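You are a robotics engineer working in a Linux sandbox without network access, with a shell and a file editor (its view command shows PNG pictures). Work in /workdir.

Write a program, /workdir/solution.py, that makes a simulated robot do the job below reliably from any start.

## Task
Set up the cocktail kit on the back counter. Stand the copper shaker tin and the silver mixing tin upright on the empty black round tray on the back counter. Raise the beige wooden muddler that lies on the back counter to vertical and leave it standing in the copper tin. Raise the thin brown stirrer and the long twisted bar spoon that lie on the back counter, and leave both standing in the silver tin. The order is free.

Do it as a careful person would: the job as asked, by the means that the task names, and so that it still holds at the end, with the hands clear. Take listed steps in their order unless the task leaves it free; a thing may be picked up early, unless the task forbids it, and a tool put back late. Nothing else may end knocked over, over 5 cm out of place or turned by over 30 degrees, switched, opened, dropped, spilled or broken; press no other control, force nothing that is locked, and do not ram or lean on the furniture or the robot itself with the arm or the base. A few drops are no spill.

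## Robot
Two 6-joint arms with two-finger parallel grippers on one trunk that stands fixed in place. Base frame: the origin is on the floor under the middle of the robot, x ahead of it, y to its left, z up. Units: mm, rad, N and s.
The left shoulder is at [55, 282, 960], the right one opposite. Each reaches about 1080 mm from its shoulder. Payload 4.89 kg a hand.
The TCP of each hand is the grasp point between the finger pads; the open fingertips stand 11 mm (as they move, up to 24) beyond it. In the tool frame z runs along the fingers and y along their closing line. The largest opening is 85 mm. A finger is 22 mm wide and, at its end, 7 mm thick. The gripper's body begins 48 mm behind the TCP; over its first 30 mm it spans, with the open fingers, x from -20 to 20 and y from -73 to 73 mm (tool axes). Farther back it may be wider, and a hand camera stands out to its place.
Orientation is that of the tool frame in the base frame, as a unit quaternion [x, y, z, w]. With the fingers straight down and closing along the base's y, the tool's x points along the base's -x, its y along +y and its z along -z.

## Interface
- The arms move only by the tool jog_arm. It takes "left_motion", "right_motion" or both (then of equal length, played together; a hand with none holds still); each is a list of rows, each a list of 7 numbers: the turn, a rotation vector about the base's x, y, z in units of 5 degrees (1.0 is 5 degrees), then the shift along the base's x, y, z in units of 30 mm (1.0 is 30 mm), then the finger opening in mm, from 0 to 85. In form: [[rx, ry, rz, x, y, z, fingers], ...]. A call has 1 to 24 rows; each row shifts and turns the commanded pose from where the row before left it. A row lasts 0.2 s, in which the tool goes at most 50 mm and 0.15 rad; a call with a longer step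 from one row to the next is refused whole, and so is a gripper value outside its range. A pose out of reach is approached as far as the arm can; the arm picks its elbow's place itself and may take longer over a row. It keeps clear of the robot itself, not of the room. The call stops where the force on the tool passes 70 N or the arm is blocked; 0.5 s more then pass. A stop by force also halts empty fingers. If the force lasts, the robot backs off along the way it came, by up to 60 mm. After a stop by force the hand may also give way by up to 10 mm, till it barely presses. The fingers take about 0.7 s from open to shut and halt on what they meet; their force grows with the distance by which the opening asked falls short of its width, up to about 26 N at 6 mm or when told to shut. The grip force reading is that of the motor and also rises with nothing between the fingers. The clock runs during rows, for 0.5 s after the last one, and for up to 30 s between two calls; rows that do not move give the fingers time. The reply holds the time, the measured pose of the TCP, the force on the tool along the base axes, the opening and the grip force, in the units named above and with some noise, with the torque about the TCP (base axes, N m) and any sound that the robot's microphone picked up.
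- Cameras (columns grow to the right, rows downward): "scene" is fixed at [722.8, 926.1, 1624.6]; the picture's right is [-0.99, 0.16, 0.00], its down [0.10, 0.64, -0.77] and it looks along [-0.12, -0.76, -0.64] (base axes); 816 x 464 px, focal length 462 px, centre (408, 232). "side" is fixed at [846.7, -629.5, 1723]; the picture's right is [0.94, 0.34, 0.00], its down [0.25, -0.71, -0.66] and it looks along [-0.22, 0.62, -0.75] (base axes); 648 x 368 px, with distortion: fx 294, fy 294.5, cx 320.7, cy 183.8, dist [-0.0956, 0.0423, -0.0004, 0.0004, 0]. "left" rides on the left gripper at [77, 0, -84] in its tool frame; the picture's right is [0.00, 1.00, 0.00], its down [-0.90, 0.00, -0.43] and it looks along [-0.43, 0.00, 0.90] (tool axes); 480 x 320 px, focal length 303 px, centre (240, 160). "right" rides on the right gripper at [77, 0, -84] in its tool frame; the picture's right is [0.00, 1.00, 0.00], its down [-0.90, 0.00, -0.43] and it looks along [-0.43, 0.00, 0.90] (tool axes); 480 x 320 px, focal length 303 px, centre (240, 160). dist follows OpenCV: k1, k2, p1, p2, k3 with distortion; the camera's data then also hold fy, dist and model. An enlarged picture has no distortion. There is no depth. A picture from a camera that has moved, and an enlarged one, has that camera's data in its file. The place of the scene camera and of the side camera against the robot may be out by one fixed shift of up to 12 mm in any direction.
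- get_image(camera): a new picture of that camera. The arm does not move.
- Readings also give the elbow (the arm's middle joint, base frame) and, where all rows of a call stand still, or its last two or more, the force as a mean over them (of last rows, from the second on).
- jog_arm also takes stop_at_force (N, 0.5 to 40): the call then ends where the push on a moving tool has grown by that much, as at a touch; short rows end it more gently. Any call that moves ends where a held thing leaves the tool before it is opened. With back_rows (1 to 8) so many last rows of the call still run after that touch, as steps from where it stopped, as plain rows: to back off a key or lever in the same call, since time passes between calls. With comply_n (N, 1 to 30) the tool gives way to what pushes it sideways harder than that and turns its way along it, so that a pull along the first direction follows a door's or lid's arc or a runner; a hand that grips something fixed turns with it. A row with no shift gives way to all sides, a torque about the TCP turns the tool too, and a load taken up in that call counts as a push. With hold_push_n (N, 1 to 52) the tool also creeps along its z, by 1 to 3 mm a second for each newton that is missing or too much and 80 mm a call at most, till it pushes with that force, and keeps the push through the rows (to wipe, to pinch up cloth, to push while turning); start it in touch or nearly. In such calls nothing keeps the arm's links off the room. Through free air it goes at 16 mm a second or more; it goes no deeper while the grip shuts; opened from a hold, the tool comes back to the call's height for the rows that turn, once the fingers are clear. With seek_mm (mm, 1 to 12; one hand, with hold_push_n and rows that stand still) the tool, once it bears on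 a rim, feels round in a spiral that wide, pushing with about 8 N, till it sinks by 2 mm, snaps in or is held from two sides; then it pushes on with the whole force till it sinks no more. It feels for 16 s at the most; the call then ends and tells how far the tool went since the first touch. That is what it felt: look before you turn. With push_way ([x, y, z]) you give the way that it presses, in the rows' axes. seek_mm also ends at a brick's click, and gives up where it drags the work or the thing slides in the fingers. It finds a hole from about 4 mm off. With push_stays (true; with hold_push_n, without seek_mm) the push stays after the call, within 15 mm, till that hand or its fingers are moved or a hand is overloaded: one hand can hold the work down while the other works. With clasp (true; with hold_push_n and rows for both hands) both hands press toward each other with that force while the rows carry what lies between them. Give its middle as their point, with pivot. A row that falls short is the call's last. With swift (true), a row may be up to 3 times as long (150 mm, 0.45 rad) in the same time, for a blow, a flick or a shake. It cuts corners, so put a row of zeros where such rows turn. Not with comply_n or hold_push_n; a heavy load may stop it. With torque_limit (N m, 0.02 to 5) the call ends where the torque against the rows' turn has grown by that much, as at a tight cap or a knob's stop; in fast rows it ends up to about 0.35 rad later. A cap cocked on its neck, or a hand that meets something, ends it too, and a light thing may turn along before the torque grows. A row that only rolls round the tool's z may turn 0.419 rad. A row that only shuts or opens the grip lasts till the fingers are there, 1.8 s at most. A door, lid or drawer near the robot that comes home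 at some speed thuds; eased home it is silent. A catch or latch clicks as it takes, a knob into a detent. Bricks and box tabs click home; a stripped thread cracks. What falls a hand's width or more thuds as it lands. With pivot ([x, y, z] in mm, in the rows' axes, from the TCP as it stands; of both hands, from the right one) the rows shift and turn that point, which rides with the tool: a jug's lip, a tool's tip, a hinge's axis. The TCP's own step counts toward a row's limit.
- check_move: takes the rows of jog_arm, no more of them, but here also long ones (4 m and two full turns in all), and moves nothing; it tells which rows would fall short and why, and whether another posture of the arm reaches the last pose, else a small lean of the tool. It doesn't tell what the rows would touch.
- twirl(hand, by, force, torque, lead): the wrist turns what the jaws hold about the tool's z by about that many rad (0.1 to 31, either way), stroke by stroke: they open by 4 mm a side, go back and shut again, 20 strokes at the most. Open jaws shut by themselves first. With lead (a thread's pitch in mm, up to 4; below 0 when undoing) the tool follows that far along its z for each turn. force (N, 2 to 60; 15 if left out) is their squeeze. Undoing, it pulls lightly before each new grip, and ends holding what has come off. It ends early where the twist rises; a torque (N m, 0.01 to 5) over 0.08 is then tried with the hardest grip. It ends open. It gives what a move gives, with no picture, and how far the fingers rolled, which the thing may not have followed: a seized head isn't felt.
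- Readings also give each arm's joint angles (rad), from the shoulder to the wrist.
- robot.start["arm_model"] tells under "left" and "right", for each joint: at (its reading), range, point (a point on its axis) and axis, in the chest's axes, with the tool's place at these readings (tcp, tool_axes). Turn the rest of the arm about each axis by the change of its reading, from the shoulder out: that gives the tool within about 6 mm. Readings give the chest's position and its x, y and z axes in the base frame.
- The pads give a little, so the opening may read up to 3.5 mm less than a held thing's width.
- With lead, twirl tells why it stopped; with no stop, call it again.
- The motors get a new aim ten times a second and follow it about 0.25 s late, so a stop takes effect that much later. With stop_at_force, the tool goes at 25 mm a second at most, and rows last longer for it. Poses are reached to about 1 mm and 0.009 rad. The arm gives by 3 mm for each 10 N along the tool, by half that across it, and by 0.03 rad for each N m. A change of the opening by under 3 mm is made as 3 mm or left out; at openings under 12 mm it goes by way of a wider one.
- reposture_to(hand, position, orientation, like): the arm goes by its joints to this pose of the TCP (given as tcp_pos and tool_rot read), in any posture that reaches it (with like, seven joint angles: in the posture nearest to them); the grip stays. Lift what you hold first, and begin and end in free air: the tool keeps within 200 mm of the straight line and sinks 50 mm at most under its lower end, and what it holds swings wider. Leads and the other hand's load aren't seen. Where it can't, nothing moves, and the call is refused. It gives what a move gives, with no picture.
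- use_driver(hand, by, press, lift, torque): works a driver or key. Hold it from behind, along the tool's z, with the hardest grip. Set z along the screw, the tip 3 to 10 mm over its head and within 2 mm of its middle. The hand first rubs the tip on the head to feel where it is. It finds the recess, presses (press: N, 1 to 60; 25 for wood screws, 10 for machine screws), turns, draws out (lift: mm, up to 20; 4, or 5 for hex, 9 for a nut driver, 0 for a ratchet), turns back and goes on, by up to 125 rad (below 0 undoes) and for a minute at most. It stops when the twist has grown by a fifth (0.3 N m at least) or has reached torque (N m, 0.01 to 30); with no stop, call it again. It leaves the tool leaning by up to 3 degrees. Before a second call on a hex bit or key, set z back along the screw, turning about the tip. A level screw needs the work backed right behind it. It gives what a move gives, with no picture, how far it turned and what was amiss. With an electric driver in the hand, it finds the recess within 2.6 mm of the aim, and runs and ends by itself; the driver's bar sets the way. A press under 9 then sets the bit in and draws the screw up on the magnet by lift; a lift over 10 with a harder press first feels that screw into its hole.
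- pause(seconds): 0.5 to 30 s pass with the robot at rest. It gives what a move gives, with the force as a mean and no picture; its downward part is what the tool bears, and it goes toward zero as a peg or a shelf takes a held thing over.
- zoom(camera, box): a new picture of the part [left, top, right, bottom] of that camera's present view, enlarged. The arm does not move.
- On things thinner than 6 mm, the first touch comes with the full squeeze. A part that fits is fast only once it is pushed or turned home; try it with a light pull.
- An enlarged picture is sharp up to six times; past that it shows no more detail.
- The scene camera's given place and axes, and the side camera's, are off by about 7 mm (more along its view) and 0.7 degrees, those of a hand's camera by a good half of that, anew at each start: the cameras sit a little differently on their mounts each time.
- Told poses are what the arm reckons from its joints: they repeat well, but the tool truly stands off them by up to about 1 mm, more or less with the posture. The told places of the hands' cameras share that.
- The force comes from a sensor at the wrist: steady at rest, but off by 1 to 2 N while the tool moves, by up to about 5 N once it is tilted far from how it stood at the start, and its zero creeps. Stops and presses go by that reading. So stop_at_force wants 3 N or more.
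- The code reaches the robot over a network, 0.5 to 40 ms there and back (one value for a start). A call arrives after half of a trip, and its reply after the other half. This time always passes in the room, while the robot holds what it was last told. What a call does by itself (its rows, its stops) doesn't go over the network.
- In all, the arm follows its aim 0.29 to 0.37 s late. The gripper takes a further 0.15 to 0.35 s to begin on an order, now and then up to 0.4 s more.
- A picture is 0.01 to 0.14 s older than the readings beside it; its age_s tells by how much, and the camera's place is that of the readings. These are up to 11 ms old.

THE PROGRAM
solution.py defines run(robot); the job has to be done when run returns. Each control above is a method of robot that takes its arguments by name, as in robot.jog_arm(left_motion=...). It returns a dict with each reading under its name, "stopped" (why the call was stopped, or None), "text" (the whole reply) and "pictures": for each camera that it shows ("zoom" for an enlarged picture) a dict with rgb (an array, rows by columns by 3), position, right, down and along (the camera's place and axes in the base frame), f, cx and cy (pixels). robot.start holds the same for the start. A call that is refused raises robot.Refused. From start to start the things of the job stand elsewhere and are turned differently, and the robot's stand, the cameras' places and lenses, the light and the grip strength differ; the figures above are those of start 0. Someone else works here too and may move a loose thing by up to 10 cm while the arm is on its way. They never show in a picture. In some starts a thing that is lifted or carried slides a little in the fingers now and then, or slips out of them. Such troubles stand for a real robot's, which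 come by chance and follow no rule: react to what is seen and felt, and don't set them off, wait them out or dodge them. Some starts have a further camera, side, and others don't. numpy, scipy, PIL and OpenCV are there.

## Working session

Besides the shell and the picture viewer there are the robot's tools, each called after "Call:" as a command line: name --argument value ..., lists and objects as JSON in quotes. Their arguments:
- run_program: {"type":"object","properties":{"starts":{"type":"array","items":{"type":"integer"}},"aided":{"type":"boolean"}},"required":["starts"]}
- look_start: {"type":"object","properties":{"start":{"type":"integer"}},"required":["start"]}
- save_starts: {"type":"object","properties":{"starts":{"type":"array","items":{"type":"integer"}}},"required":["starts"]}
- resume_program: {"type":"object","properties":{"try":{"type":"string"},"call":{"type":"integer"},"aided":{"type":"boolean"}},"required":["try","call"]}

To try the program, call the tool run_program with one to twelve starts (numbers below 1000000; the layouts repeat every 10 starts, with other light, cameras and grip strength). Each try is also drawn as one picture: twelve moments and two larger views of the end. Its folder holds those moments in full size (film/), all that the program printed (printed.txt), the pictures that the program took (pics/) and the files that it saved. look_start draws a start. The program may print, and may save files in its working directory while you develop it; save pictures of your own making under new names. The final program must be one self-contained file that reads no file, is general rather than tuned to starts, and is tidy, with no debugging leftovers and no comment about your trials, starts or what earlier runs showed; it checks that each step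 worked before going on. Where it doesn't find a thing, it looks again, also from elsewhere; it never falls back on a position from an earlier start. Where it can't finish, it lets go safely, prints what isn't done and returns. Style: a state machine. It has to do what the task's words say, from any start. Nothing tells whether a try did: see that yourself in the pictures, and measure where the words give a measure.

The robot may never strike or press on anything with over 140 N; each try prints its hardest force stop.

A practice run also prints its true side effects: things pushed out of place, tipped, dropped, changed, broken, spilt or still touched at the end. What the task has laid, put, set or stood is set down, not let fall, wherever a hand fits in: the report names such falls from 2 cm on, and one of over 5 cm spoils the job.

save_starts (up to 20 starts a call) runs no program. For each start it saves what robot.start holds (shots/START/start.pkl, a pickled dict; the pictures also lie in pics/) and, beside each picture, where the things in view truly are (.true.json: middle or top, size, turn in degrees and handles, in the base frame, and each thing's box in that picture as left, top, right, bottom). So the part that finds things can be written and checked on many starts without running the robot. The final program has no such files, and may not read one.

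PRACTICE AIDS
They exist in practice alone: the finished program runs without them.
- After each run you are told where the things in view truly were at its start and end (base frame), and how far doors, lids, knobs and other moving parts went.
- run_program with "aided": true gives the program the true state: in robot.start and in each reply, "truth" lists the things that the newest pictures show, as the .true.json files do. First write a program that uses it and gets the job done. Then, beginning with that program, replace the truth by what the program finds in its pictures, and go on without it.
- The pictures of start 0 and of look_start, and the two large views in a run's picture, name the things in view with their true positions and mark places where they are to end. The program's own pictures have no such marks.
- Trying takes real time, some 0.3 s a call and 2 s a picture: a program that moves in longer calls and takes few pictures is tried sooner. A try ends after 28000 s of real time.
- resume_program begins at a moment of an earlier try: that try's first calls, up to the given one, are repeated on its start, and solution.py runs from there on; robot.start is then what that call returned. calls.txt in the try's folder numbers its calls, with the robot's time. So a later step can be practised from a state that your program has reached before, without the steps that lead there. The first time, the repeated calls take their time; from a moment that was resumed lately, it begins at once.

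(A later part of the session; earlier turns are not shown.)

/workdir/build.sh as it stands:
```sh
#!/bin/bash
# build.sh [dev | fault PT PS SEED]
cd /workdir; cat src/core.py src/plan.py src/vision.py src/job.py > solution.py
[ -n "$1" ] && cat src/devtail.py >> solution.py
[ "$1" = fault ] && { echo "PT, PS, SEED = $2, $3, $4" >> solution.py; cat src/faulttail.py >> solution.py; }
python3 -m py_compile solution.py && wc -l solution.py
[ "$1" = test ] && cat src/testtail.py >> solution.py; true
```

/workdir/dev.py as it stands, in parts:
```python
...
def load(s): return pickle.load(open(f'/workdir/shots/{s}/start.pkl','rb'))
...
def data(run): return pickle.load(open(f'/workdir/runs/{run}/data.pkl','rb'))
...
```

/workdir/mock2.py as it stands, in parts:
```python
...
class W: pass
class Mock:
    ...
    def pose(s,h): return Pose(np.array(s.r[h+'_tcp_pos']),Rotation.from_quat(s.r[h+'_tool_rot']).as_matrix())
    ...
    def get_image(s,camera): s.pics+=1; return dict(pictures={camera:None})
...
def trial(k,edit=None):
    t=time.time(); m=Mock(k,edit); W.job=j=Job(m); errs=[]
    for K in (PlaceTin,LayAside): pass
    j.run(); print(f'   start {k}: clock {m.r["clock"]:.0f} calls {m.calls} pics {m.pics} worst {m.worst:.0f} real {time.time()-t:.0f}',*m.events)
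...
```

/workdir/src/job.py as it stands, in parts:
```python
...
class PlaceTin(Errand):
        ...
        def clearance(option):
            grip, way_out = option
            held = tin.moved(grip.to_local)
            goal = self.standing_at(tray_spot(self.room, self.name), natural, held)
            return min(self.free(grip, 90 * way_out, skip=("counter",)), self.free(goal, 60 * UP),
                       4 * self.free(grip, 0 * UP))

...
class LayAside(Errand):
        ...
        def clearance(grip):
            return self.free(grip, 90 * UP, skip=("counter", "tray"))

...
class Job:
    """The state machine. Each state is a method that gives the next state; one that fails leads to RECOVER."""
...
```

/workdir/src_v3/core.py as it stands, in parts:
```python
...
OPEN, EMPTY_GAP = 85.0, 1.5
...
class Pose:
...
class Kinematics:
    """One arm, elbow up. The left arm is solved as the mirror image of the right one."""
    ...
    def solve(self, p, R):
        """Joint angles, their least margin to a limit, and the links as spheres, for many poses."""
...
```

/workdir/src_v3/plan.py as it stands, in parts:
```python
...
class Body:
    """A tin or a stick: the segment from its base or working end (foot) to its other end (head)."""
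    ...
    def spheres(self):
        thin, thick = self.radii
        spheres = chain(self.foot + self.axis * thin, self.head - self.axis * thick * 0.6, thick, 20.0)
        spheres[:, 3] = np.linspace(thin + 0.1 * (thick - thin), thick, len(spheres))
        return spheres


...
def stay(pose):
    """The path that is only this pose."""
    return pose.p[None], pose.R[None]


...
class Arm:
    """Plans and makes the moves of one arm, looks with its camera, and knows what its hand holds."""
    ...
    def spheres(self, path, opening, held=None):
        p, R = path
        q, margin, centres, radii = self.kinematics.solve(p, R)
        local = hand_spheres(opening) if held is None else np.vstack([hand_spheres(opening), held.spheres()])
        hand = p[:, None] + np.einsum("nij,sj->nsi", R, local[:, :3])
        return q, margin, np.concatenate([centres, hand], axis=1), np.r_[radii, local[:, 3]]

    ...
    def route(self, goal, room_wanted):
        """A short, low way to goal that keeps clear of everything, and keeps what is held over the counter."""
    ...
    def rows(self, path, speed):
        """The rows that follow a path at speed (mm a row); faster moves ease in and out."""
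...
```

Call:
run_program --starts '[20,21,22,23,24,25,27,29]' --aided true

```text
start 20: the program ran to its end; ended at 272 s after 134 calls; force stops 0; side effects: none; picture: runs/014_start20/film.png
truly, at the start (base frame, mm): copper shaker tin middle [686.0, 96.0, 985.0], turned -62.0 degrees; medium round tray middle [724.0, -199.0, 913.0], turned 91.0 degrees; mixing tin middle [831.0, 54.0, 975.0], turned -70.0 degrees; muddler middle [704.0, 299.0, 914.0], turned 74.0 degrees; drink stirrer middle [853.0, 281.0, 902.0], turned 70.0 degrees; bar spoon middle [624.0, 421.0, 904.0], turned -96.0 degrees
truly, at the end (base frame, mm): copper shaker tin middle [678.0, -250.0, 990.0], turned -65.0 degrees; medium round tray middle [724.0, -199.0, 913.0], turned 91.0 degrees; mixing tin middle [765.0, -147.0, 980.0], turned -95.0 degrees; muddler middle [753.0, 493.0, 912.0], turned 102.0 degrees; drink stirrer middle [853.0, 281.0, 902.0], turned 70.0 degrees; bar spoon middle [833.0, 495.0, 904.0], turned 88.0 degrees; water glass middle [766.0, -534.0, 1053.0], turned -129.0 degrees; water glass middle [707.0, -584.0, 1053.0], turned -93.0 degrees
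mud:[-70.  -6.] bar:there is no room to get behind sti:there is no room to get behind
tip silver tin True
layaside left True
PlaceTin silver tin right True
Not done: stirrer, muddler, bar spoon.

start 21: the program ran to its end; ended at 341 s after 159 calls; force stops 0; side effects: none; picture: runs/014_start21/film.png
truly, at the start (base frame, mm): copper shaker tin middle [567.0, 70.0, 985.0], turned -124.0 degrees; medium round tray middle [636.0, -351.0, 913.0], turned 3.0 degrees; mixing tin middle [704.0, 16.0, 975.0], turned 77.0 degrees; muddler middle [581.0, 267.0, 914.0], turned -94.0 degrees; drink stirrer middle [721.0, 320.0, 902.0], turned 84.0 degrees; bar spoon middle [660.0, 250.0, 904.0], turned -90.0 degrees
truly, at the end (base frame, mm): copper shaker tin middle [595.0, -416.0, 990.0], turned -128.0 degrees; medium round tray middle [649.0, -375.0, 913.0], turned -5.0 degrees; mixing tin middle [688.0, -320.0, 980.0], turned 70.0 degrees; muddler middle [746.0, 504.0, 914.0], turned 100.0 degrees; drink stirrer middle [651.0, 327.0, 902.0], turned 85.0 degrees; bar spoon middle [748.0, 184.0, 904.0], turned -89.0 degrees
    CHECK the stirrer is not seen where it should be
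mud:there is no room to get behind bar:there is no room to get behind sti:False
tip silver tin True
    CARRY the left arm did not get to [648. -92. 974.]: stopped in row 5 (left hand): the held thing left the tool; the commanded pose is now the measured one
Left out: the silver tin slipped out of the fingers
Left out: the left arm did not get to [ 648.  -78. 1086.]: stopped in row 5 (left hand): the held thing left the tool; the commanded pose is now the measured one
layaside left False
LayAside silver tin left True
PlaceTin silver tin right True
Not done: stirrer, muddler, bar spoon.

start 22: the program ran to its end; ended at 253 s after 115 calls; force stops 0; side effects: none; picture: runs/014_start22/film.png
truly, at the start (base frame, mm): copper shaker tin middle [631.0, 52.0, 985.0], turned 164.0 degrees; medium round tray middle [693.0, -197.0, 913.0], turned 94.0 degrees; mixing tin middle [811.0, 114.0, 975.0], turned 167.0 degrees; muddler middle [597.0, 396.0, 914.0], turned 94.0 degrees; drink stirrer middle [799.0, 312.0, 902.0], turned 81.0 degrees; bar spoon middle [710.0, 300.0, 904.0], turned -90.0 degrees
truly, at the end (base frame, mm): copper shaker tin middle [644.0, -251.0, 990.0], turned -160.0 degrees; medium round tray middle [693.0, -197.0, 913.0], turned 94.0 degrees; mixing tin middle [811.0, 114.0, 975.0], turned 167.0 degrees; muddler middle [758.0, 499.0, 914.0], turned -88.0 degrees; drink stirrer middle [799.0, 312.0, 902.0], turned 81.0 degrees; bar spoon middle [681.0, 281.0, 904.0], turned 100.0 degrees; water glass middle [716.0, -584.0, 1053.0], turned -129.0 degrees
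mud:there is no room to get behind bar:[-69. -24.] sti:there is no room to get behind
tip copper tin True
    GRASP the fingers met something before they were around the copper tin
layaside left False
PlaceTin copper tin right True
Not done: silver tin, stirrer, muddler, bar spoon.

start 23: the program ran to its end; ended at 259 s after 125 calls; force stops 0; side effects: none; picture: runs/014_start23/film.png
truly, at the start (base frame, mm): copper shaker tin middle [598.0, 28.0, 985.0], turned -42.0 degrees; medium round tray middle [665.0, -270.0, 913.0], turned -90.0 degrees; mixing tin middle [762.0, 122.0, 975.0], turned 7.0 degrees; muddler middle [537.0, 236.0, 914.0], turned 106.0 degrees; drink stirrer middle [745.0, 360.0, 902.0], turned 116.0 degrees; bar spoon middle [643.0, 398.0, 904.0], turned -90.0 degrees
truly, at the end (base frame, mm): copper shaker tin middle [618.0, -321.0, 990.0], turned -113.0 degrees; medium round tray middle [665.0, -270.0, 913.0], turned -90.0 degrees; mixing tin middle [762.0, 122.0, 975.0], turned 7.0 degrees; muddler middle [741.0, 497.0, 914.0], turned -77.0 degrees; drink stirrer middle [673.0, 336.0, 902.0], turned 89.0 degrees; bar spoon middle [551.0, 427.0, 904.0], turned -95.0 degrees; water glass middle [666.0, -584.0, 1053.0], turned -129.0 degrees
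    APPROACH the bar spoon is not seen where it should be
    CHECK the stirrer is not seen where it should be
mud:there is no room to get behind bar:there is no room to get behind sti:False
tip copper tin True
layaside left True
PlaceTin copper tin right True
Not done: silver tin, stirrer, muddler, bar spoon.

start 24: the program ran to its end; ended at 252 s after 120 calls; force stops 0; side effects: none; picture: runs/014_start24/film.png
truly, at the start (base frame, mm): copper shaker tin middle [626.0, 28.0, 985.0], turned -64.0 degrees; medium round tray middle [680.0, -273.0, 913.0], turned -3.0 degrees; mixing tin middle [772.0, 9.0, 975.0], turned -135.0 degrees; muddler middle [585.0, 434.0, 914.0], turned 108.0 degrees; drink stirrer middle [784.0, 352.0, 902.0], turned 64.0 degrees; bar spoon middle [690.0, 209.0, 904.0], turned 9.0 degrees
truly, at the end (base frame, mm): copper shaker tin middle [633.0, -325.0, 990.0], turned -46.0 degrees; medium round tray middle [680.0, -273.0, 913.0], turned -3.0 degrees; mixing tin middle [772.0, 9.0, 975.0], turned -135.0 degrees; muddler middle [678.0, 504.0, 911.0], turned 90.0 degrees; drink stirrer middle [784.0, 352.0, 902.0], turned 64.0 degrees; bar spoon middle [750.0, 495.0, 904.0], turned 88.0 degrees; water glass middle [716.0, -584.0, 1053.0], turned -129.0 degrees
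mud:[-75.   6.] bar:there is no room to get behind sti:there is no room to get behind
tip copper tin True
layaside left True
PlaceTin copper tin right True
Not done: silver tin, stirrer, muddler, bar spoon.

start 25: the program ran to its end; ended at 333 s after 146 calls; force stops 0; side effects: none; picture: runs/014_start25/film.png
truly, at the start (base frame, mm): copper shaker tin middle [589.0, 55.0, 985.0], turned -156.0 degrees; medium round tray middle [715.0, -220.0, 913.0], turned -90.0 degrees; mixing tin middle [731.0, 114.0, 975.0], turned -37.0 degrees; muddler middle [623.0, 236.0, 913.0], turned -6.0 degrees; drink stirrer middle [778.0, 302.0, 902.0], turned 84.0 degrees; bar spoon middle [685.0, 434.0, 904.0], turned -178.0 degrees
truly, at the end (base frame, mm): copper shaker tin middle [664.0, -269.0, 990.0], turned -157.0 degrees; medium round tray middle [715.0, -220.0, 913.0], turned -90.0 degrees; mixing tin middle [753.0, -165.0, 980.0], turned -5.0 degrees; muddler middle [623.0, 236.0, 913.0], turned -6.0 degrees; drink stirrer middle [778.0, 302.0, 902.0], turned 84.0 degrees; bar spoon middle [798.0, 490.0, 904.0], turned 100.0 degrees; water glass middle [716.0, -534.0, 1053.0], turned -129.0 degrees; water glass middle [657.0, -583.0, 1053.0], turned -93.0 degrees
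    CARRY there is no room to lay the muddler down
Left out: there is no room to lay the muddler down
mud:there is no room to get behind bar:there is no room to get behind sti:there is no room to get behind
    APPROACH the copper tin has been moved
tip silver tin True
layaside left True
PlaceTin copper tin right True
PlaceTin silver tin right True
Not done: stirrer, muddler, bar spoon.

start 27: the program ran to its end; ended at 384 s after 142 calls; force stops 4, the hardest at 251 N; side effects: shaker tin tipped; picture: runs/014_start27/film.png
truly, at the start (base frame, mm): copper shaker tin middle [598.0, -17.0, 985.0], turned -165.0 degrees; medium round tray middle [665.0, -270.0, 913.0], turned -90.0 degrees; mixing tin middle [753.0, 18.0, 975.0], turned -143.0 degrees; muddler middle [560.0, 244.0, 914.0], turned 73.0 degrees; drink stirrer middle [754.0, 214.0, 902.0], turned -92.0 degrees; bar spoon middle [660.0, 300.0, 904.0], turned -90.0 degrees
truly, at the end (base frame, mm): copper shaker tin middle [637.0, 61.0, 937.0], turned 56.0 degrees; medium round tray middle [665.0, -270.0, 913.0], turned -90.0 degrees; mixing tin middle [758.0, 18.0, 975.0], turned -146.0 degrees; muddler middle [560.0, 248.0, 914.0], turned 73.0 degrees; drink stirrer middle [754.0, 214.0, 902.0], turned -92.0 degrees; bar spoon middle [660.0, 301.0, 904.0], turned -90.0 degrees; water glass middle [666.0, -584.0, 1053.0], turned -129.0 degrees
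    CARRY the muddler slipped out of the fingers
    CARRY the bar spoon slipped out of the fingers
mud:there is no room to get behind bar:there is no room to get behind sti:there is no room to get behind
    CHECK the right arm did not get to [432.  61. 995.]: None
Left out: the right arm did not get to [ 394.   71. 1002.]: None
tip copper tin False
Left out: the right arm did not get to [ 482. -260. 1240.]: stopped in row 2 (right hand): the force on the tool passed its limit at 84 N (the readings are from after the stop); the commanded pose is now the measured one
Left out: the right arm did not get to [ 482. -260. 1240.]: None
Left out: the right arm did not get to [ 482. -260. 1240.]: None
Left out: the right arm did not get to [ 482. -260. 1240.]: stopped in row 1 (right hand): the force on the tool passed its limit at 88 N (the readings are from after the stop); the commanded pose is now the measured one
Left out: the left arm did not get to [ 482.  460. 1240.]: stopped in row 1 (right hand): the force on the tool passed its limit at 251 N (the readings are from after the stop); the commanded pose is now the measured one
Left out: the right arm did not get to [ 572. -300. 1240.]: stopped in row 4 (right hand): the force on the tool passed its limit at 110 N (the readings are from after the stop); the commanded pose is now the measured one
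    APPROACH the right arm did not get to [470. 101. 948.]: None
PlaceTin copper tin right False
    APPROACH the right arm did not get to [505.  79. 946.]: None
PlaceTin copper tin right False
    APPROACH the right arm did not get to [470. 101. 948.]: None
PlaceTin copper tin right False
    APPROACH the right arm did not get to [470. 101. 948.]: None
PlaceTin copper tin right False
Not done: copper tin, silver tin, stirrer, muddler, bar spoon.

start 29: the program ran to its end; ended at 337 s after 163 calls; force stops 1, the hardest at 342 N; side effects: pressed on back counter with the arm or base; picture: runs/014_start29/film.png
truly, at the start (base frame, mm): copper shaker tin middle [615.0, -31.0, 985.0], turned 98.0 degrees; medium round tray middle [665.0, -270.0, 913.0], turned -90.0 degrees; mixing tin middle [747.0, 10.0, 975.0], turned -73.0 degrees; muddler middle [545.0, 355.0, 914.0], turned 69.0 degrees; drink stirrer middle [600.0, 150.0, 902.0], turned -162.0 degrees; bar spoon middle [659.0, 432.0, 904.0], turned -93.0 degrees
truly, at the end (base frame, mm): copper shaker tin middle [618.0, -320.0, 990.0], turned 96.0 degrees; medium round tray middle [665.0, -270.0, 913.0], turned -90.0 degrees; mixing tin middle [705.0, -214.0, 980.0], turned -71.0 degrees; muddler middle [770.0, 278.0, 913.0], turned 114.0 degrees; drink stirrer middle [633.0, 458.0, 902.0], turned -89.0 degrees; bar spoon middle [742.0, 499.0, 904.0], turned 99.0 degrees; water glass middle [666.0, -584.0, 1053.0], turned -129.0 degrees
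mud:there is no room to get behind bar:there is no room to get behind sti:[-70.  -2.]
tip silver tin True
Left out: the right arm did not get to [ 482. -260. 1240.]: stopped in row 4 (right hand): the force on the tool passed its limit at 342 N (the readings are from after the stop); the commanded pose is now the measured one
Left out: the right arm did not get to [ 482. -260. 1240.]: None
layaside left True
PlaceTin silver tin right True
Not done: stirrer, muddler, bar spoon.
```

```bash
cd /workdir && ./build.sh dev
grep -A22 "== CARRY ('Tip'" runs/014_start29/log.txt | cut -c1-200; grep -A32 "== CARRY ('Tip'" runs/014_start27/log.txt | cut -c1-200
```

```text
1696 solution.py
== CARRY ('Tip', 'silver tin', 'right')
  178.6 r 4  [733.5, 50.8, 1069.2] F [0.5, 1.4, -2.3] gap 6.7   
  pic 26 right
      find_held_tin 0.49/1.0 sil [749, 14, 930]->[746, 13, 1079] 0.8s
  185.0 r 21  [629.8, 89.8, 1028.0] F [0.2, 2.3, -2.4] gap 6.7   
  189.6 r 20  [560.2, 138.9, 1004.3] F [-0.7, 3.9, -1.8] gap 6.7   
== SET_DOWN ('Tip', 'silver tin', 'right')
  191.5 r 4 feel [560.8, 138.7, 974.6] F [-0.1, 4.0, -1.1] gap 6.7   
  195.1 r 15 feel [561.0, 138.9, 956.8] F [-0.4, 3.1, -1.5] gap 6.7   
  196.3 r 15 feel [561.1, 138.5, 956.4] F [0.1, 3.3, 0.8] gap 6.7 stopped in row 3 (right hand): the force on the tool changed by as much as was asked; the   
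  198.0 r 3  [561.2, 139.1, 956.6] F [-0.6, 3.1, 0.9] gap 36.1   
== CHECK ('Tip', 'silver tin', 'right')
  200.4 r 9  [475.1, 161.5, 971.8] F [-0.3, 3.4, 0.4] gap 36.1   
== SURVEY None
  202.9 r 14  [600.5, 157.4, 975.3] F [66.8, -8.1, 8.4] gap 58.0 stopped in row 4 (right hand): the force on the tool passed its limit at 342 N (the readin  
  210.8 r 24  [748.2, 63.4, 1055.8] F [0.0, 2.4, 1.0] gap 84.8   
  pic 27 left
  211.7 l 1  [481.6, 459.8, 1239.3] F [0.6, 0.3, -0.1] gap 85.1   
  216.6 r 16  [481.8, -260.1, 1239.8] F [0.3, 1.7, -0.5] gap 84.8   
  pic 28 right
  219.3 l 10  [482.3, 170.2, 1239.8] F [0.7, 0.1, 0.5] gap 85.1   
  pic 29 left
  222.0 l 10  [482.0, 460.3, 1240.2] F [0.5, -0.5, 0.4] gap 85.1   
== CARRY ('Tip', 'copper tin', 'right')
  104.5 r 4  [582.7, 21.6, 1087.8] F [1.3, -0.8, -2.5] gap 7.2   
  pic 20 right
      find_held_tin 0.51/1.0 cop [599, -16, 929]->[598, -16, 1098] 0.4s
  111.3 r 23  [550.2, 30.0, 1057.7] F [1.7, -0.7, -2.5] gap 7.2   
  116.6 r 23  [517.4, 39.0, 1026.8] F [3.8, -1.9, -2.8] gap 7.2   
== SET_DOWN ('Tip', 'copper tin', 'right')
  118.5 r 4 feel [517.0, 38.8, 998.2] F [3.3, -1.2, -2.8] gap 7.2   
  122.2 r 15 feel [517.2, 38.2, 979.6] F [3.8, -1.0, -2.4] gap 7.2   
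  123.6 r 15 feel [517.2, 37.9, 978.5] F [3.3, -1.8, -0.2] gap 7.2 stopped in row 4 (right hand): the force on the tool changed by as much as was asked; the   
  125.5 r 3  [517.2, 37.9, 978.4] F [3.2, -1.1, -0.8] gap 36.7   
== CHECK ('Tip', 'copper tin', 'right')
  127.6 r 9  [450.9, 56.0, 990.9] F [3.7, -2.3, -0.9] gap 36.7   
FAILED the right arm did not get to [432.  61. 995.]: None
== RECOVER ('Tip', 'copper tin', 'right')
  128.5 r 7  [451.0, 56.0, 991.0] F [3.6, -2.1, -0.7] gap 36.7   
== SURVEY None
  131.0 r 16  [468.6, 55.8, 983.0] F [17.1, 0.7, -20.7] gap 79.2 stopped in row 2 (right hand): the force on the tool passed its limit at 84 N (the reading  
  133.5 r 16  [470.6, 56.1, 980.8] F [20.0, 2.6, -25.9] gap 82.8   
  134.4 r 15  [470.9, 55.8, 981.0] F [19.8, 0.2, -23.6] gap 82.8   
  pic 21 left
  136.2 r 16  [470.5, 54.4, 981.1] F [20.0, 0.0, -24.5] gap 82.8   
  137.1 r 15  [469.3, 55.3, 985.7] F [14.1, 2.5, -20.9] gap 84.0   
  pic 22 right
  139.1 r 16  [470.2, 55.5, 980.9] F [21.1, 8.6, -32.9] gap 83.3   
  139.7 r 15  [486.1, 55.8, 980.5] F [35.2, 2.1, -7.3] gap 82.3 stopped in row 1 (right hand): the force on the tool passed its limit at 88 N (the reading  
  pic 23 left
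  140.8 l 1  [478.4, 459.0, 1242.6] F [-1.5, -0.9, 2.6] gap 85.2 stopped in row 1 (right hand): the force on the tool passed its limit at 251 N (the readin  
  pic 24 right
      find_tray [ 661.5 -267. ]
      find_standing_tin 0.00/1.0 None 0.6s
      find_fallen_tin 0.00/1.0 None 8.4s
      find_standing_tin 0.30/1.0 sil [837, 28, 900]->[837, 28, 1049] 0.6s
```

View /workdir/runs/014_start29/film.png

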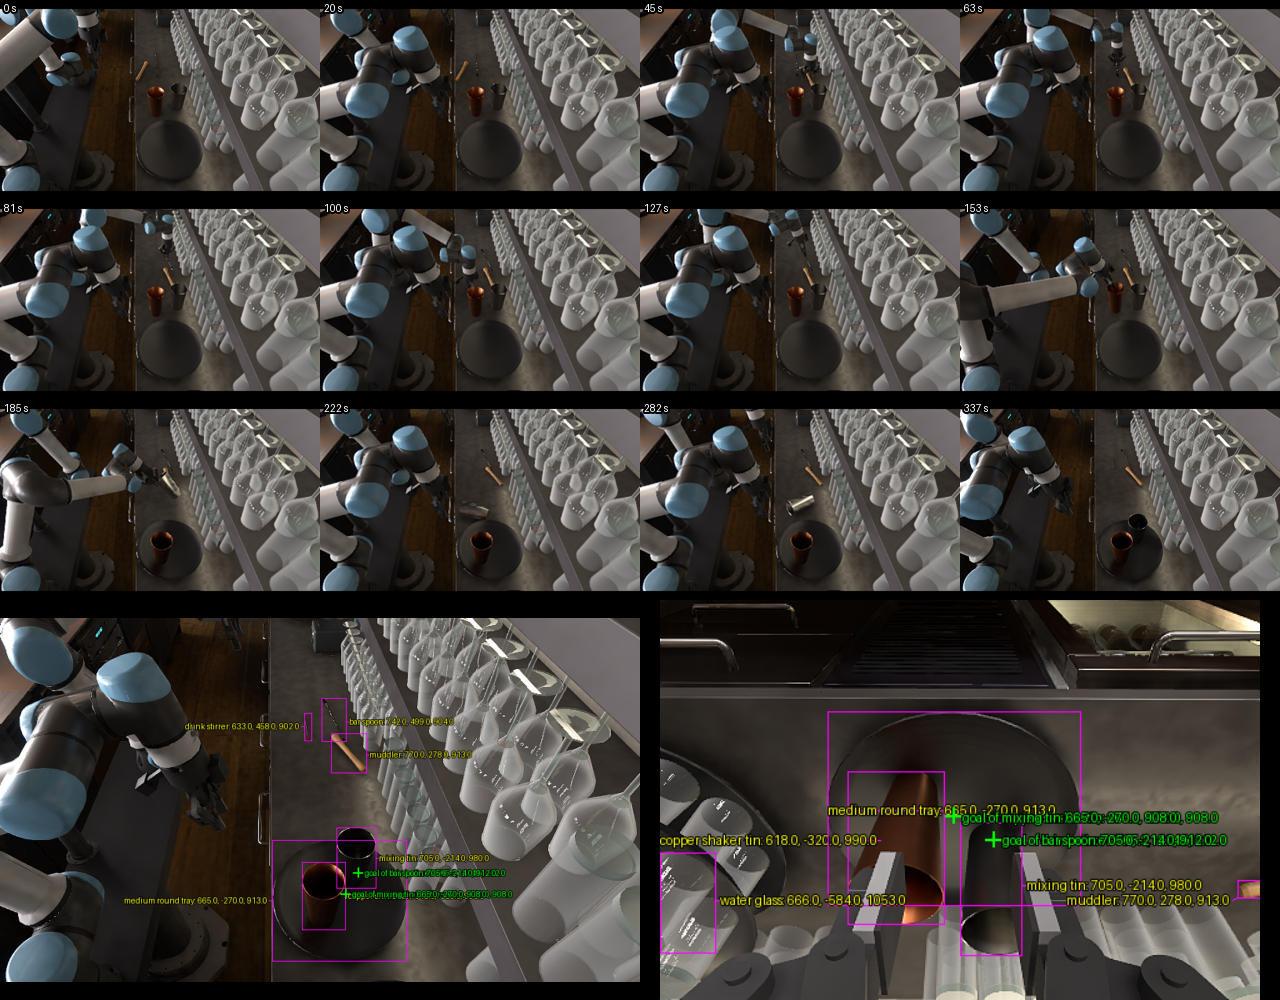

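```bash
cd /workdir && cat > t26.py <<'E'
from mock2 import *
import pickle
np.set_printoptions(precision=2,suppress=True,linewidth=170)
for s,idx in ((29,(26,27)),(27,(20,21,22,23))):
    D=pickle.load(open(f'runs/014_start{s}/data.pkl','rb')); K=Kinematics('right',dev.load(s%10))
    for i in idx:
        r=D[i]['readings']; P=Pose(np.array(r['right_tcp_pos']),Rotation.from_quat(r['right_tool_rot']).as_matrix())
        q,m,c,_=K.solve(*stay(P)); print(s,i,P.p,'z',P.R[:,2],'x',P.R[:,0],'real',np.array(r['right_joint angles']),'model',q[0],m,'elbow',r['right_elbow'])
print(K.limits, K.base,K.upper,K.fore,K.offset,K.wrist,K.tool)
E
python3 t26.py; ls runs/014_start27 runs/014_start27/film; grep -n "" runs/014_start29/calls.txt | sed -n '88,104p'
```

```text
29 26 [ 733.5   50.8 1069.2] z [ 0.26  0.02 -0.96] x [-0.92 -0.31 -0.25] real [0.48 0.68 0.   0.92 1.84 1.68 0.15] model [0.48 0.68 0.92 1.84 1.68 0.15] [0.57] elbow [294.1, -291.1, 1289.8]
29 27 [ 748.2   63.4 1055.8] z [ 0.41 -0.73 -0.55] x [-0.83 -0.55  0.11] real [0.69 1.24 0.   0.02 1.01 2.54 0.18] model [0.69 1.24 0.04 1.02 2.54 0.18] [-0.31] elbow [365.9, -157.8, 1096.2]
27 20 [ 582.7   21.6 1087.8] z [ 0.42  0.06 -0.9 ] x [-0.86 -0.3  -0.42] real [0.57 0.27 0.   1.56 2.24 1.75 0.21] model [0.57 0.27 1.56 2.24 1.75 0.21] [1.04] elbow [151.9, -353.0, 1369.0]
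27 21 [470.9  55.8 981. ] z [ 0.72 -0.55 -0.42] x [0.69 0.61 0.39] real [ 0.99  0.54  0.    1.64  2.04  2.7  -2.53] model [ 0.99  0.54  1.64  2.04  2.7  -2.53] [0.09] elbow [173.9, -232.1, 1323.9]
27 22 [469.3  55.3 985.7] z [ 0.7  -0.55 -0.45] x [0.71 0.61 0.36] real [ 0.99  0.53  0.    1.62  1.98  2.67 -2.54] model [ 0.99  0.53  1.62  1.98  2.66 -2.54] [0.13] elbow [172.0, -237.1, 1327.0]
27 23 [486.1  55.8 980.5] z [ 0.65 -0.62 -0.43] x [0.75 0.59 0.3 ] real [ 0.97  0.58  0.    1.52  1.78  2.67 -2.45] model [ 0.97  0.58  1.52  1.78  2.67 -2.45] [0.12] elbow [186.2, -224.1, 1315.0]
[[-2.97  2.97]
 [-1.66  1.95]
 [ 0.35  2.86]
 [-1.15  4.76]
 [ 0.35  2.79]
 [-3.05  3.05]] [  59.9 -420.   959.9] 424.9768646608655 392.0080921669455 134.04816000000002 100.03642 242.01992
runs/014_start27:
calls.txt
data.pkl
film
film.png
log.txt
pics
printed.txt
solution.py

runs/014_start27/film:
00_0s.png
01_20s.png
02_37s.png
03_56s.png
04_73s.png
05_90s.png
06_118s.png
07_141s.png
08_196s.png
09_268s.png
10_320s.png
11_384s.png
88:88 162.9 s jog_arm
89:89 164.7 s jog_arm
90:90 167.2 s jog_arm
91:91 167.2 s get_image
92:92 170.5 s jog_arm
93:93 170.5 s get_image
94:94 172.4 s jog_arm
95:95 172.4 s get_image
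96:96 175.2 s jog_arm
97:97 177.1 s jog_arm
98:98 178.6 s jog_arm
99:99 178.6 s get_image
100:100 185.0 s jog_arm
101:101 189.6 s jog_arm
102:102 191.5 s jog_arm
103:103 195.1 s jog_arm
104:104 196.3 s jog_arm
```

View /workdir/runs/014_start27/film.png

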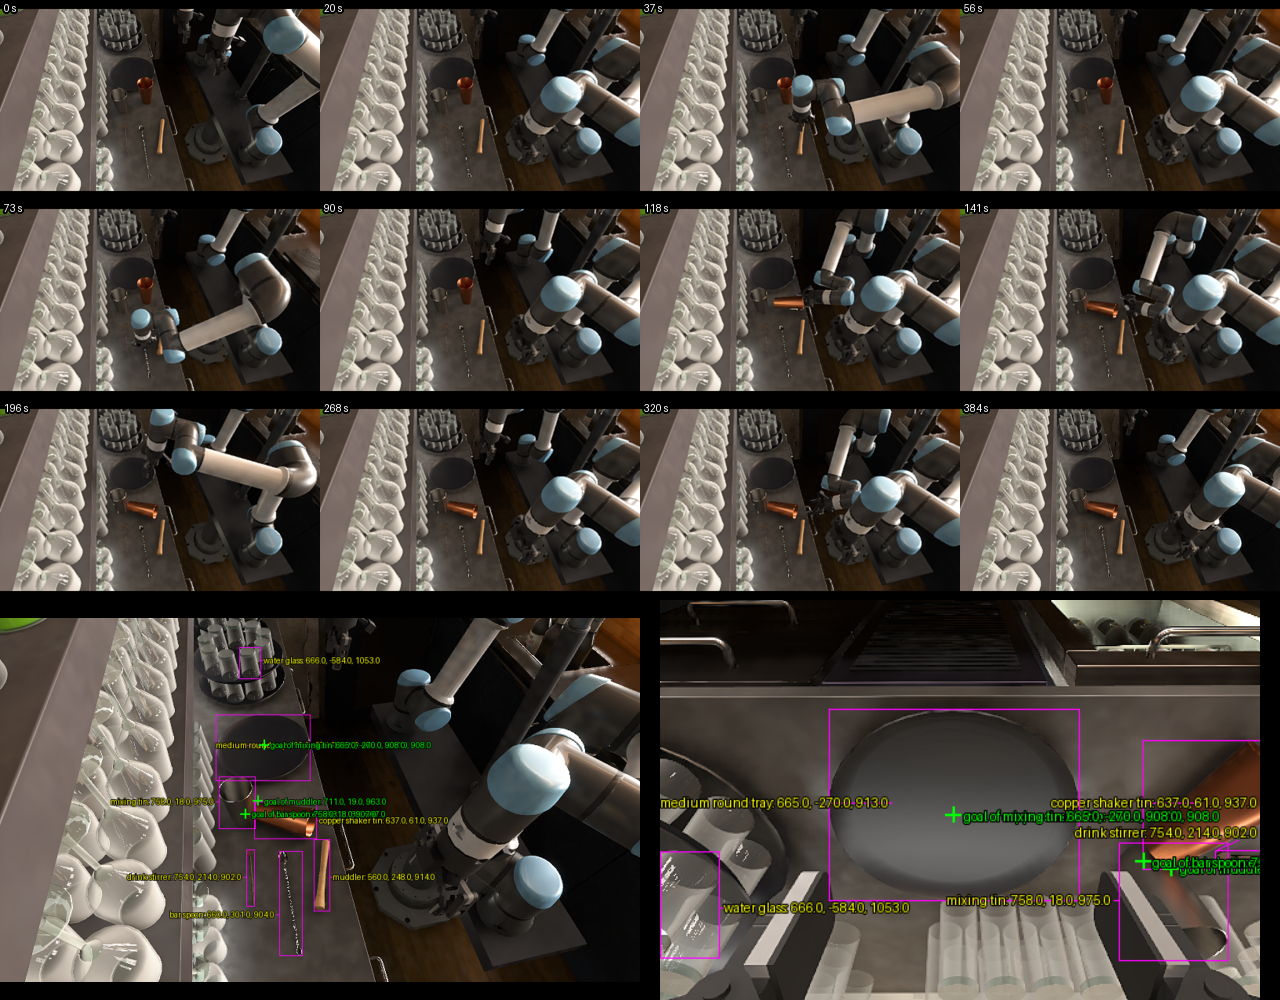

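```bash
cd /workdir && grep -n "" runs/014_start29/calls.txt | sed -n '104,110p'; cat > solution.py <<'E'
import pickle
def run(robot):
    s = {k: v for k, v in robot.start.items() if k != 'pictures'}
    pickle.dump(s, open('state.pkl', 'wb'))
    print({k: v for k, v in s.items() if k.startswith(('right_', 'left_tcp'))})
    for c in ('scene', 'right'): robot.get_image(camera=c)
E
```

```text
104:104 196.3 s jog_arm
105:105 198.0 s jog_arm
106:106 200.4 s jog_arm
107:107 202.9 s jog_arm
108:108 210.8 s jog_arm
109:109 210.8 s get_image
110:110 211.7 s jog_arm
```

Call:
resume_program --try "014_start29" --call 106 --aided true

```text
start 29: the program ran to its end; ended at 201 s after 2 calls; force stops 0; side effects: mixing tin tipped; picture: runs/015_start29/film.png
truly, at the start (base frame, mm): copper shaker tin middle [615.0, -31.0, 985.0], turned 98.0 degrees; medium round tray middle [665.0, -270.0, 913.0], turned -90.0 degrees; mixing tin middle [747.0, 10.0, 975.0], turned -73.0 degrees; muddler middle [545.0, 355.0, 914.0], turned 69.0 degrees; drink stirrer middle [600.0, 150.0, 902.0], turned -162.0 degrees; bar spoon middle [659.0, 432.0, 904.0], turned -93.0 degrees
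truly, at the end (base frame, mm): 
{'left_tcp_pos': [482.3, 460.0, 1240.2], 'right_tcp_pos': [475.0, 161.6, 971.7], 'right_tool_rot': [0.81, 0.004, 0.567, 0.152], 'right_force': [-0.3, 3.4, 0.4], 'right_torque': [-0.08, 0.05, -0.46], 'right_finger_gap': 36.1, 'right_grip_force': 0.0, 'right_joint angles': [1.077, 0.77, 0.0, 1.585, 2.978, 2.749, -2.498], 'right_elbow': [194.1, -155.9, 1265.0]}
```

```bash
cd /workdir && ./build.sh dev && cat > t27.py <<'E'
from mock2 import *
import pickle
np.set_printoptions(precision=2,suppress=True,linewidth=170)
S=pickle.load(open('runs/015_start29/state.pkl','rb')); D=pickle.load(open('runs/014_start29/data.pkl','rb'))
m=Mock(29); W.job=j=Job(m); j.link.readings.update(S); d=D[26]
j.room.front,j.room.tray=d['front'],d['tray']; j.room.bodies={n:Body(n,*b) for n,b in D[27]['bodies'].items()}
print({n:(b.foot.round(),b.head.round()) for n,b in j.room.bodies.items()})
a=j.right; a.opening=OPEN
print('free at start',a.clearance(stay(a.pose),OPEN),a.pose.R[:,2],a.pose.R[:,0])
path=a.route(a.home,25); q,mg,c,r=a.kinematics.solve(*path); f=a.clearance(path,OPEN)
for i in range(0,len(q),2): print(i,path[0][i].round(),path[1][i][:,2],q[i],'%.2f %.0f'%(mg[i],f[i]))
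print(len(a.rows(path,40)))
E
python3 t27.py; ls runs/015_start29/pics
```

```text
1696 solution.py
135_scene.json
135_scene.png
136_right.json
136_right.pngTraceback (most recent call last):
  File "/workdir/t27.py", line 5, in <module>
    m=Mock(29); W.job=j=Job(m); j.link.readings.update(S); d=D[26]
  File "/workdir/mock2.py", line 13, in __init__
    s.start=dev.load(k); T={**dev.truth(k%10),**dev.truth(k%10+10)}
            ~~~~~~~~^^^
  File "/workdir/dev.py", line 2, in load
    def load(s): return pickle.load(open(f'/workdir/shots/{s}/start.pkl','rb'))
                                    ~~~~^^^^^^^^^^^^^^^^^^^^^^^^^^^^^^^^^^^^^^
FileNotFoundError: [Errno 2] No such file or directory: '/workdir/shots/29/start.pkl'
```

```bash
cd /workdir && sed -i 's/Mock(29)/Mock(9)/' t27.py && python3 t27.py
```

```text
{'muddler': (array([713., 363., 913.]), array([748., 162., 912.])), 'bar spoon': (array([717., 644., 903.]), array([764., 358., 903.])), 'stirrer': (array([634., 374., 902.]), array([631., 545., 902.])), 'copper tin': (array([ 618., -319.,  905.]), array([ 618., -319., 1074.])), 'silver tin': (array([704., 141., 936.]), array([561., 179., 947.]))}
free at start [36.05] [ 0.92 -0.24 -0.31] [0.36 0.18 0.92]
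0 [475. 162. 972.] [ 0.92 -0.24 -0.31] [ 1.08  0.77  1.58  2.98  2.75 -2.5 ] 0.04 36
2 [475. 145. 982.] [ 0.9  -0.25 -0.35] [ 1.06  0.7   1.63  2.9   2.72 -2.35] 0.08 43
4 [476. 129. 992.] [ 0.88 -0.26 -0.39] [ 1.04  0.64  1.67  2.83  2.68 -2.22] 0.11 54
6 [ 476.  113. 1003.] [ 0.86 -0.27 -0.42] [ 1.03  0.58  1.7   2.76  2.65 -2.09] 0.14 58
8 [ 476.   97. 1013.] [ 0.84 -0.28 -0.46] [ 1.01  0.52  1.73  2.69  2.61 -1.96] 0.18 62
10 [ 476.   81. 1023.] [ 0.82 -0.29 -0.5 ] [ 0.98  0.47  1.75  2.63  2.57 -1.84] 0.22 72
12 [ 477.   64. 1034.] [ 0.8  -0.29 -0.53] [ 0.96  0.41  1.77  2.57  2.53 -1.73] 0.26 86
14 [ 477.   48. 1044.] [ 0.77 -0.3  -0.57] [ 0.94  0.36  1.79  2.51  2.49 -1.62] 0.30 103
16 [ 477.   32. 1054.] [ 0.74 -0.3  -0.6 ] [ 0.91  0.31  1.8   2.45  2.45 -1.51] 0.34 122
18 [ 477.   16. 1065.] [ 0.71 -0.3  -0.63] [ 0.88  0.26  1.8   2.39  2.41 -1.4 ] 0.38 132
20 [ 478.   -1. 1075.] [ 0.68 -0.3  -0.67] [ 0.85  0.21  1.81  2.34  2.36 -1.3 ] 0.43 141
22 [ 478.  -17. 1085.] [ 0.65 -0.3  -0.7 ] [ 0.82  0.17  1.81  2.29  2.32 -1.2 ] 0.47 150
24 [ 478.  -33. 1096.] [ 0.62 -0.3  -0.73] [ 0.79  0.12  1.81  2.24  2.27 -1.11] 0.52 159
26 [ 478.  -49. 1106.] [ 0.59 -0.29 -0.76] [ 0.75  0.08  1.81  2.19  2.23 -1.01] 0.56 169
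28 [ 479.  -65. 1116.] [ 0.55 -0.28 -0.78] [ 0.71  0.04  1.8   2.14  2.18 -0.92] 0.61 180
30 [ 479.  -82. 1126.] [ 0.52 -0.27 -0.81] [ 0.67  0.01  1.79  2.09  2.14 -0.82] 0.66 191
32 [ 479.  -98. 1137.] [ 0.49 -0.26 -0.84] [ 0.63 -0.03  1.79  2.04  2.09 -0.74] 0.70 197
34 [ 480. -114. 1147.] [ 0.45 -0.24 -0.86] [ 0.58 -0.06  1.77  1.99  2.04 -0.65] 0.75 184
36 [ 480. -130. 1157.] [ 0.42 -0.22 -0.88] [ 0.53 -0.09  1.76  1.95  1.99 -0.56] 0.80 173
38 [ 480. -146. 1168.] [ 0.39 -0.2  -0.9 ] [ 0.48 -0.12  1.75  1.9   1.94 -0.48] 0.85 166
40 [ 480. -163. 1178.] [ 0.36 -0.18 -0.92] [ 0.43 -0.14  1.73  1.86  1.89 -0.39] 0.90 161
42 [ 481. -179. 1188.] [ 0.33 -0.16 -0.93] [ 0.38 -0.16  1.71  1.81  1.84 -0.31] 0.95 158
44 [ 481. -195. 1199.] [ 0.3  -0.13 -0.94] [ 0.32 -0.18  1.69  1.76  1.79 -0.23] 1.00 158
46 [ 481. -211. 1209.] [ 0.28 -0.1  -0.96] [ 0.26 -0.2   1.67  1.72  1.74 -0.16] 1.05 160
48 [ 481. -228. 1219.] [ 0.25 -0.07 -0.97] [ 0.2  -0.22  1.65  1.67  1.69 -0.08] 1.10 157
50 [ 482. -244. 1230.] [ 0.23 -0.03 -0.97] [ 0.13 -0.23  1.62  1.62  1.64 -0.01] 1.16 139
52 [ 482. -260. 1240.] [ 0.21 -0.   -0.98] [ 0.07 -0.24  1.59  1.57  1.59  0.07] 1.21 123
28
```

View /workdir/runs/015_start29/pics/135_scene.png

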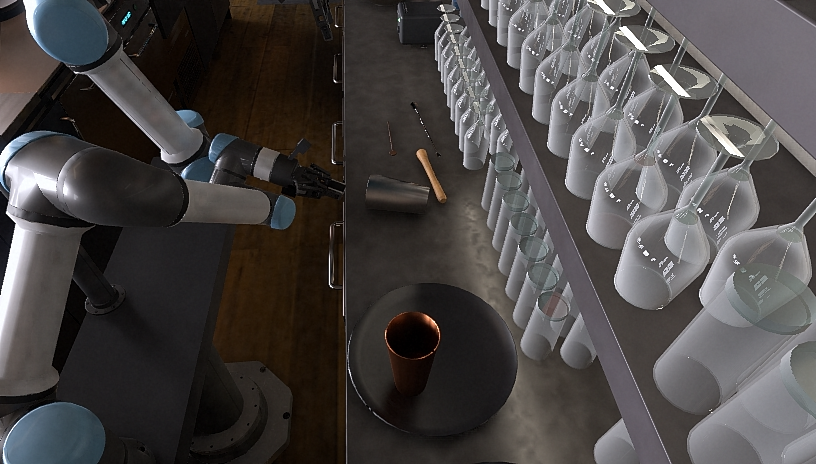

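```bash
cd /workdir && cat > t28.py <<'E'
from mock2 import *
import io,contextlib,glob,pickle
np.set_printoptions(precision=2,suppress=True,linewidth=170)
Q={'left':[],'right':[]}
of=Arm.follow
def follow(s,path,*a,**k):
    Q[s.side].append(s.kinematics.solve(*path)[0]); return of(s,path,*a,**k)
Arm.follow=follow
for k in range(10):
    with contextlib.redirect_stdout(io.StringIO()): trial(k)
for s in Q: q=np.vstack(Q[s]); print('mock',s,q.min(0),q.max(0))
for pat in ('0[01][028]','013','014'):
  R={'left':[],'right':[]}
  for f in glob.glob(f'runs/{pat}_*/data.pkl'):
    for d in pickle.load(open(f,'rb')):
        for s in R:
            r=d['readings']; R[s].append(np.delete(r[s+'_joint angles'],2))
  for s in R: q=np.array(R[s]); print(pat,s,q.min(0),q.max(0))
E
python3 t28.py
```

```text
mock left [-0.57 -0.46  0.4   0.99  1.18 -3.01] [1.07 1.15 2.13 4.26 2.14 3.  ]
mock right [-0.78 -0.37  0.38  0.59  0.97 -2.27] [0.73 0.93 2.1  2.42 1.81 0.58]
0[01][028] left [-1.34 -0.67  0.42  0.96  0.52 -3.04] [1.07 1.03 2.77 4.01 2.14 3.  ]
0[01][028] right [-0.78 -0.25  0.37  0.56  0.92 -2.28] [1.   1.11 2.54 4.41 2.57 2.27]
013 left [-0.67 -0.33  0.59  0.96  1.13 -2.7 ] [0.44 0.88 2.34 2.58 2.01 2.81]
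013 right [-0.26 -0.25  0.39  1.07  0.43 -2.96] [0.87 0.92 2.32 3.85 2.4  2.96]
014 left [-0.74 -0.32  0.82  0.96  1.42 -2.98] [0.54 0.76 2.14 3.08 1.79 1.76]
014 right [-0.23 -0.25  0.02  1.01  0.69 -2.55] [1.01 1.24 2.47 4.09 2.74 2.7 ]
```

```bash
cd /workdir && cat > t29.py <<'E'
from mock2 import *
import io,contextlib,glob,pickle
np.set_printoptions(precision=2,suppress=True,linewidth=170)
def own(arm,path,op):
    q,m,c,r=arm.spheres(path,op)
    return (np.linalg.norm(c[:,28:,None]-c[:,None,4:14],axis=-1).min(2)-48-r[28:]).min(1)
Q={'left':[],'right':[]}
of=Arm.follow
def follow(s,path,*a,**k):
    Q[s.side].append(own(s,path,s.opening).min()); return of(s,path,*a,**k)
Arm.follow=follow
for k in range(10):
    with contextlib.redirect_stdout(io.StringIO()): trial(k)
for s in Q: print('mock',s,np.sort(Q[s])[:8])
j=W.job
P=lambda r,s:Pose(np.array(r[s+'_tcp_pos']),Rotation.from_quat(r[s+'_tool_rot']).as_matrix())
S=pickle.load(open('runs/015_start29/state.pkl','rb')); print('29',own(j.right,stay(P(S,'right')),36),own(j.right,stay(P(S,'right')),85))
out=[]
for f in sorted(glob.glob(f'runs/01[0234]_*/data.pkl')):
    for i,d in enumerate(pickle.load(open(f,'rb'))):
        r=d['readings']
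        for s in ('left','right'):
            o=own(getattr(j,s),stay(P(r,s)),r[s+'_finger_gap'])[0]; q=np.delete(r[s+'_joint angles'],2)
            if o<35 or not 0.6<q[4]<2.4: out.append((f[5:16],i,s,d['state'],round(o),q))
for o in out: print(*o)
E
python3 t29.py
```

```text
mock left [42.52 42.52 46.51 46.51 47.74 47.74 52.96 52.96]
mock right [70.87 70.87 70.87 70.87 70.94 70.94 70.94 70.94]
29 [13.87] [6.32]
010_start28 15 right APPROACH 14 [ 1.    1.11  0.49  1.38  2.31 -0.84]
010_start28 16 right APPROACH 12 [ 0.96  1.02  0.68  1.52  2.33 -0.9 ]
010_start28 17 right CARRY 11 [ 0.91  0.89  0.79  1.55  2.33 -0.98]
013_start21 42 right APPROACH 66 [-0.26  0.28  2.17  2.68  0.43  0.89]
013_start21 43 right APPROACH 66 [-0.18  0.34  2.17  2.91  0.45  1.08]
013_start21 44 right CARRY 66 [-0.08  0.36  2.12  3.05  0.5   1.29]
014_start22 28 right APPROACH 31 [ 0.83  0.59  1.84  3.11  2.44 -2.52]
014_start27 21 right SURVEY 10 [ 0.99  0.54  1.64  2.04  2.7  -2.53]
014_start27 22 right SURVEY 12 [ 0.99  0.53  1.62  1.98  2.67 -2.54]
014_start27 23 right SURVEY 9 [ 0.97  0.58  1.52  1.78  2.67 -2.45]
014_start27 24 right SURVEY 3 [ 0.95  0.68  1.54  1.81  2.74 -2.35]
014_start27 25 right SURVEY 5 [ 0.93  0.65  1.55  1.85  2.69 -2.36]
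014_start27 37 right APPROACH 26 [ 1.01  0.58  1.71  2.54  2.59 -1.69]
014_start29 27 right SURVEY 19 [0.69 1.24 0.02 1.01 2.54 0.18]
```

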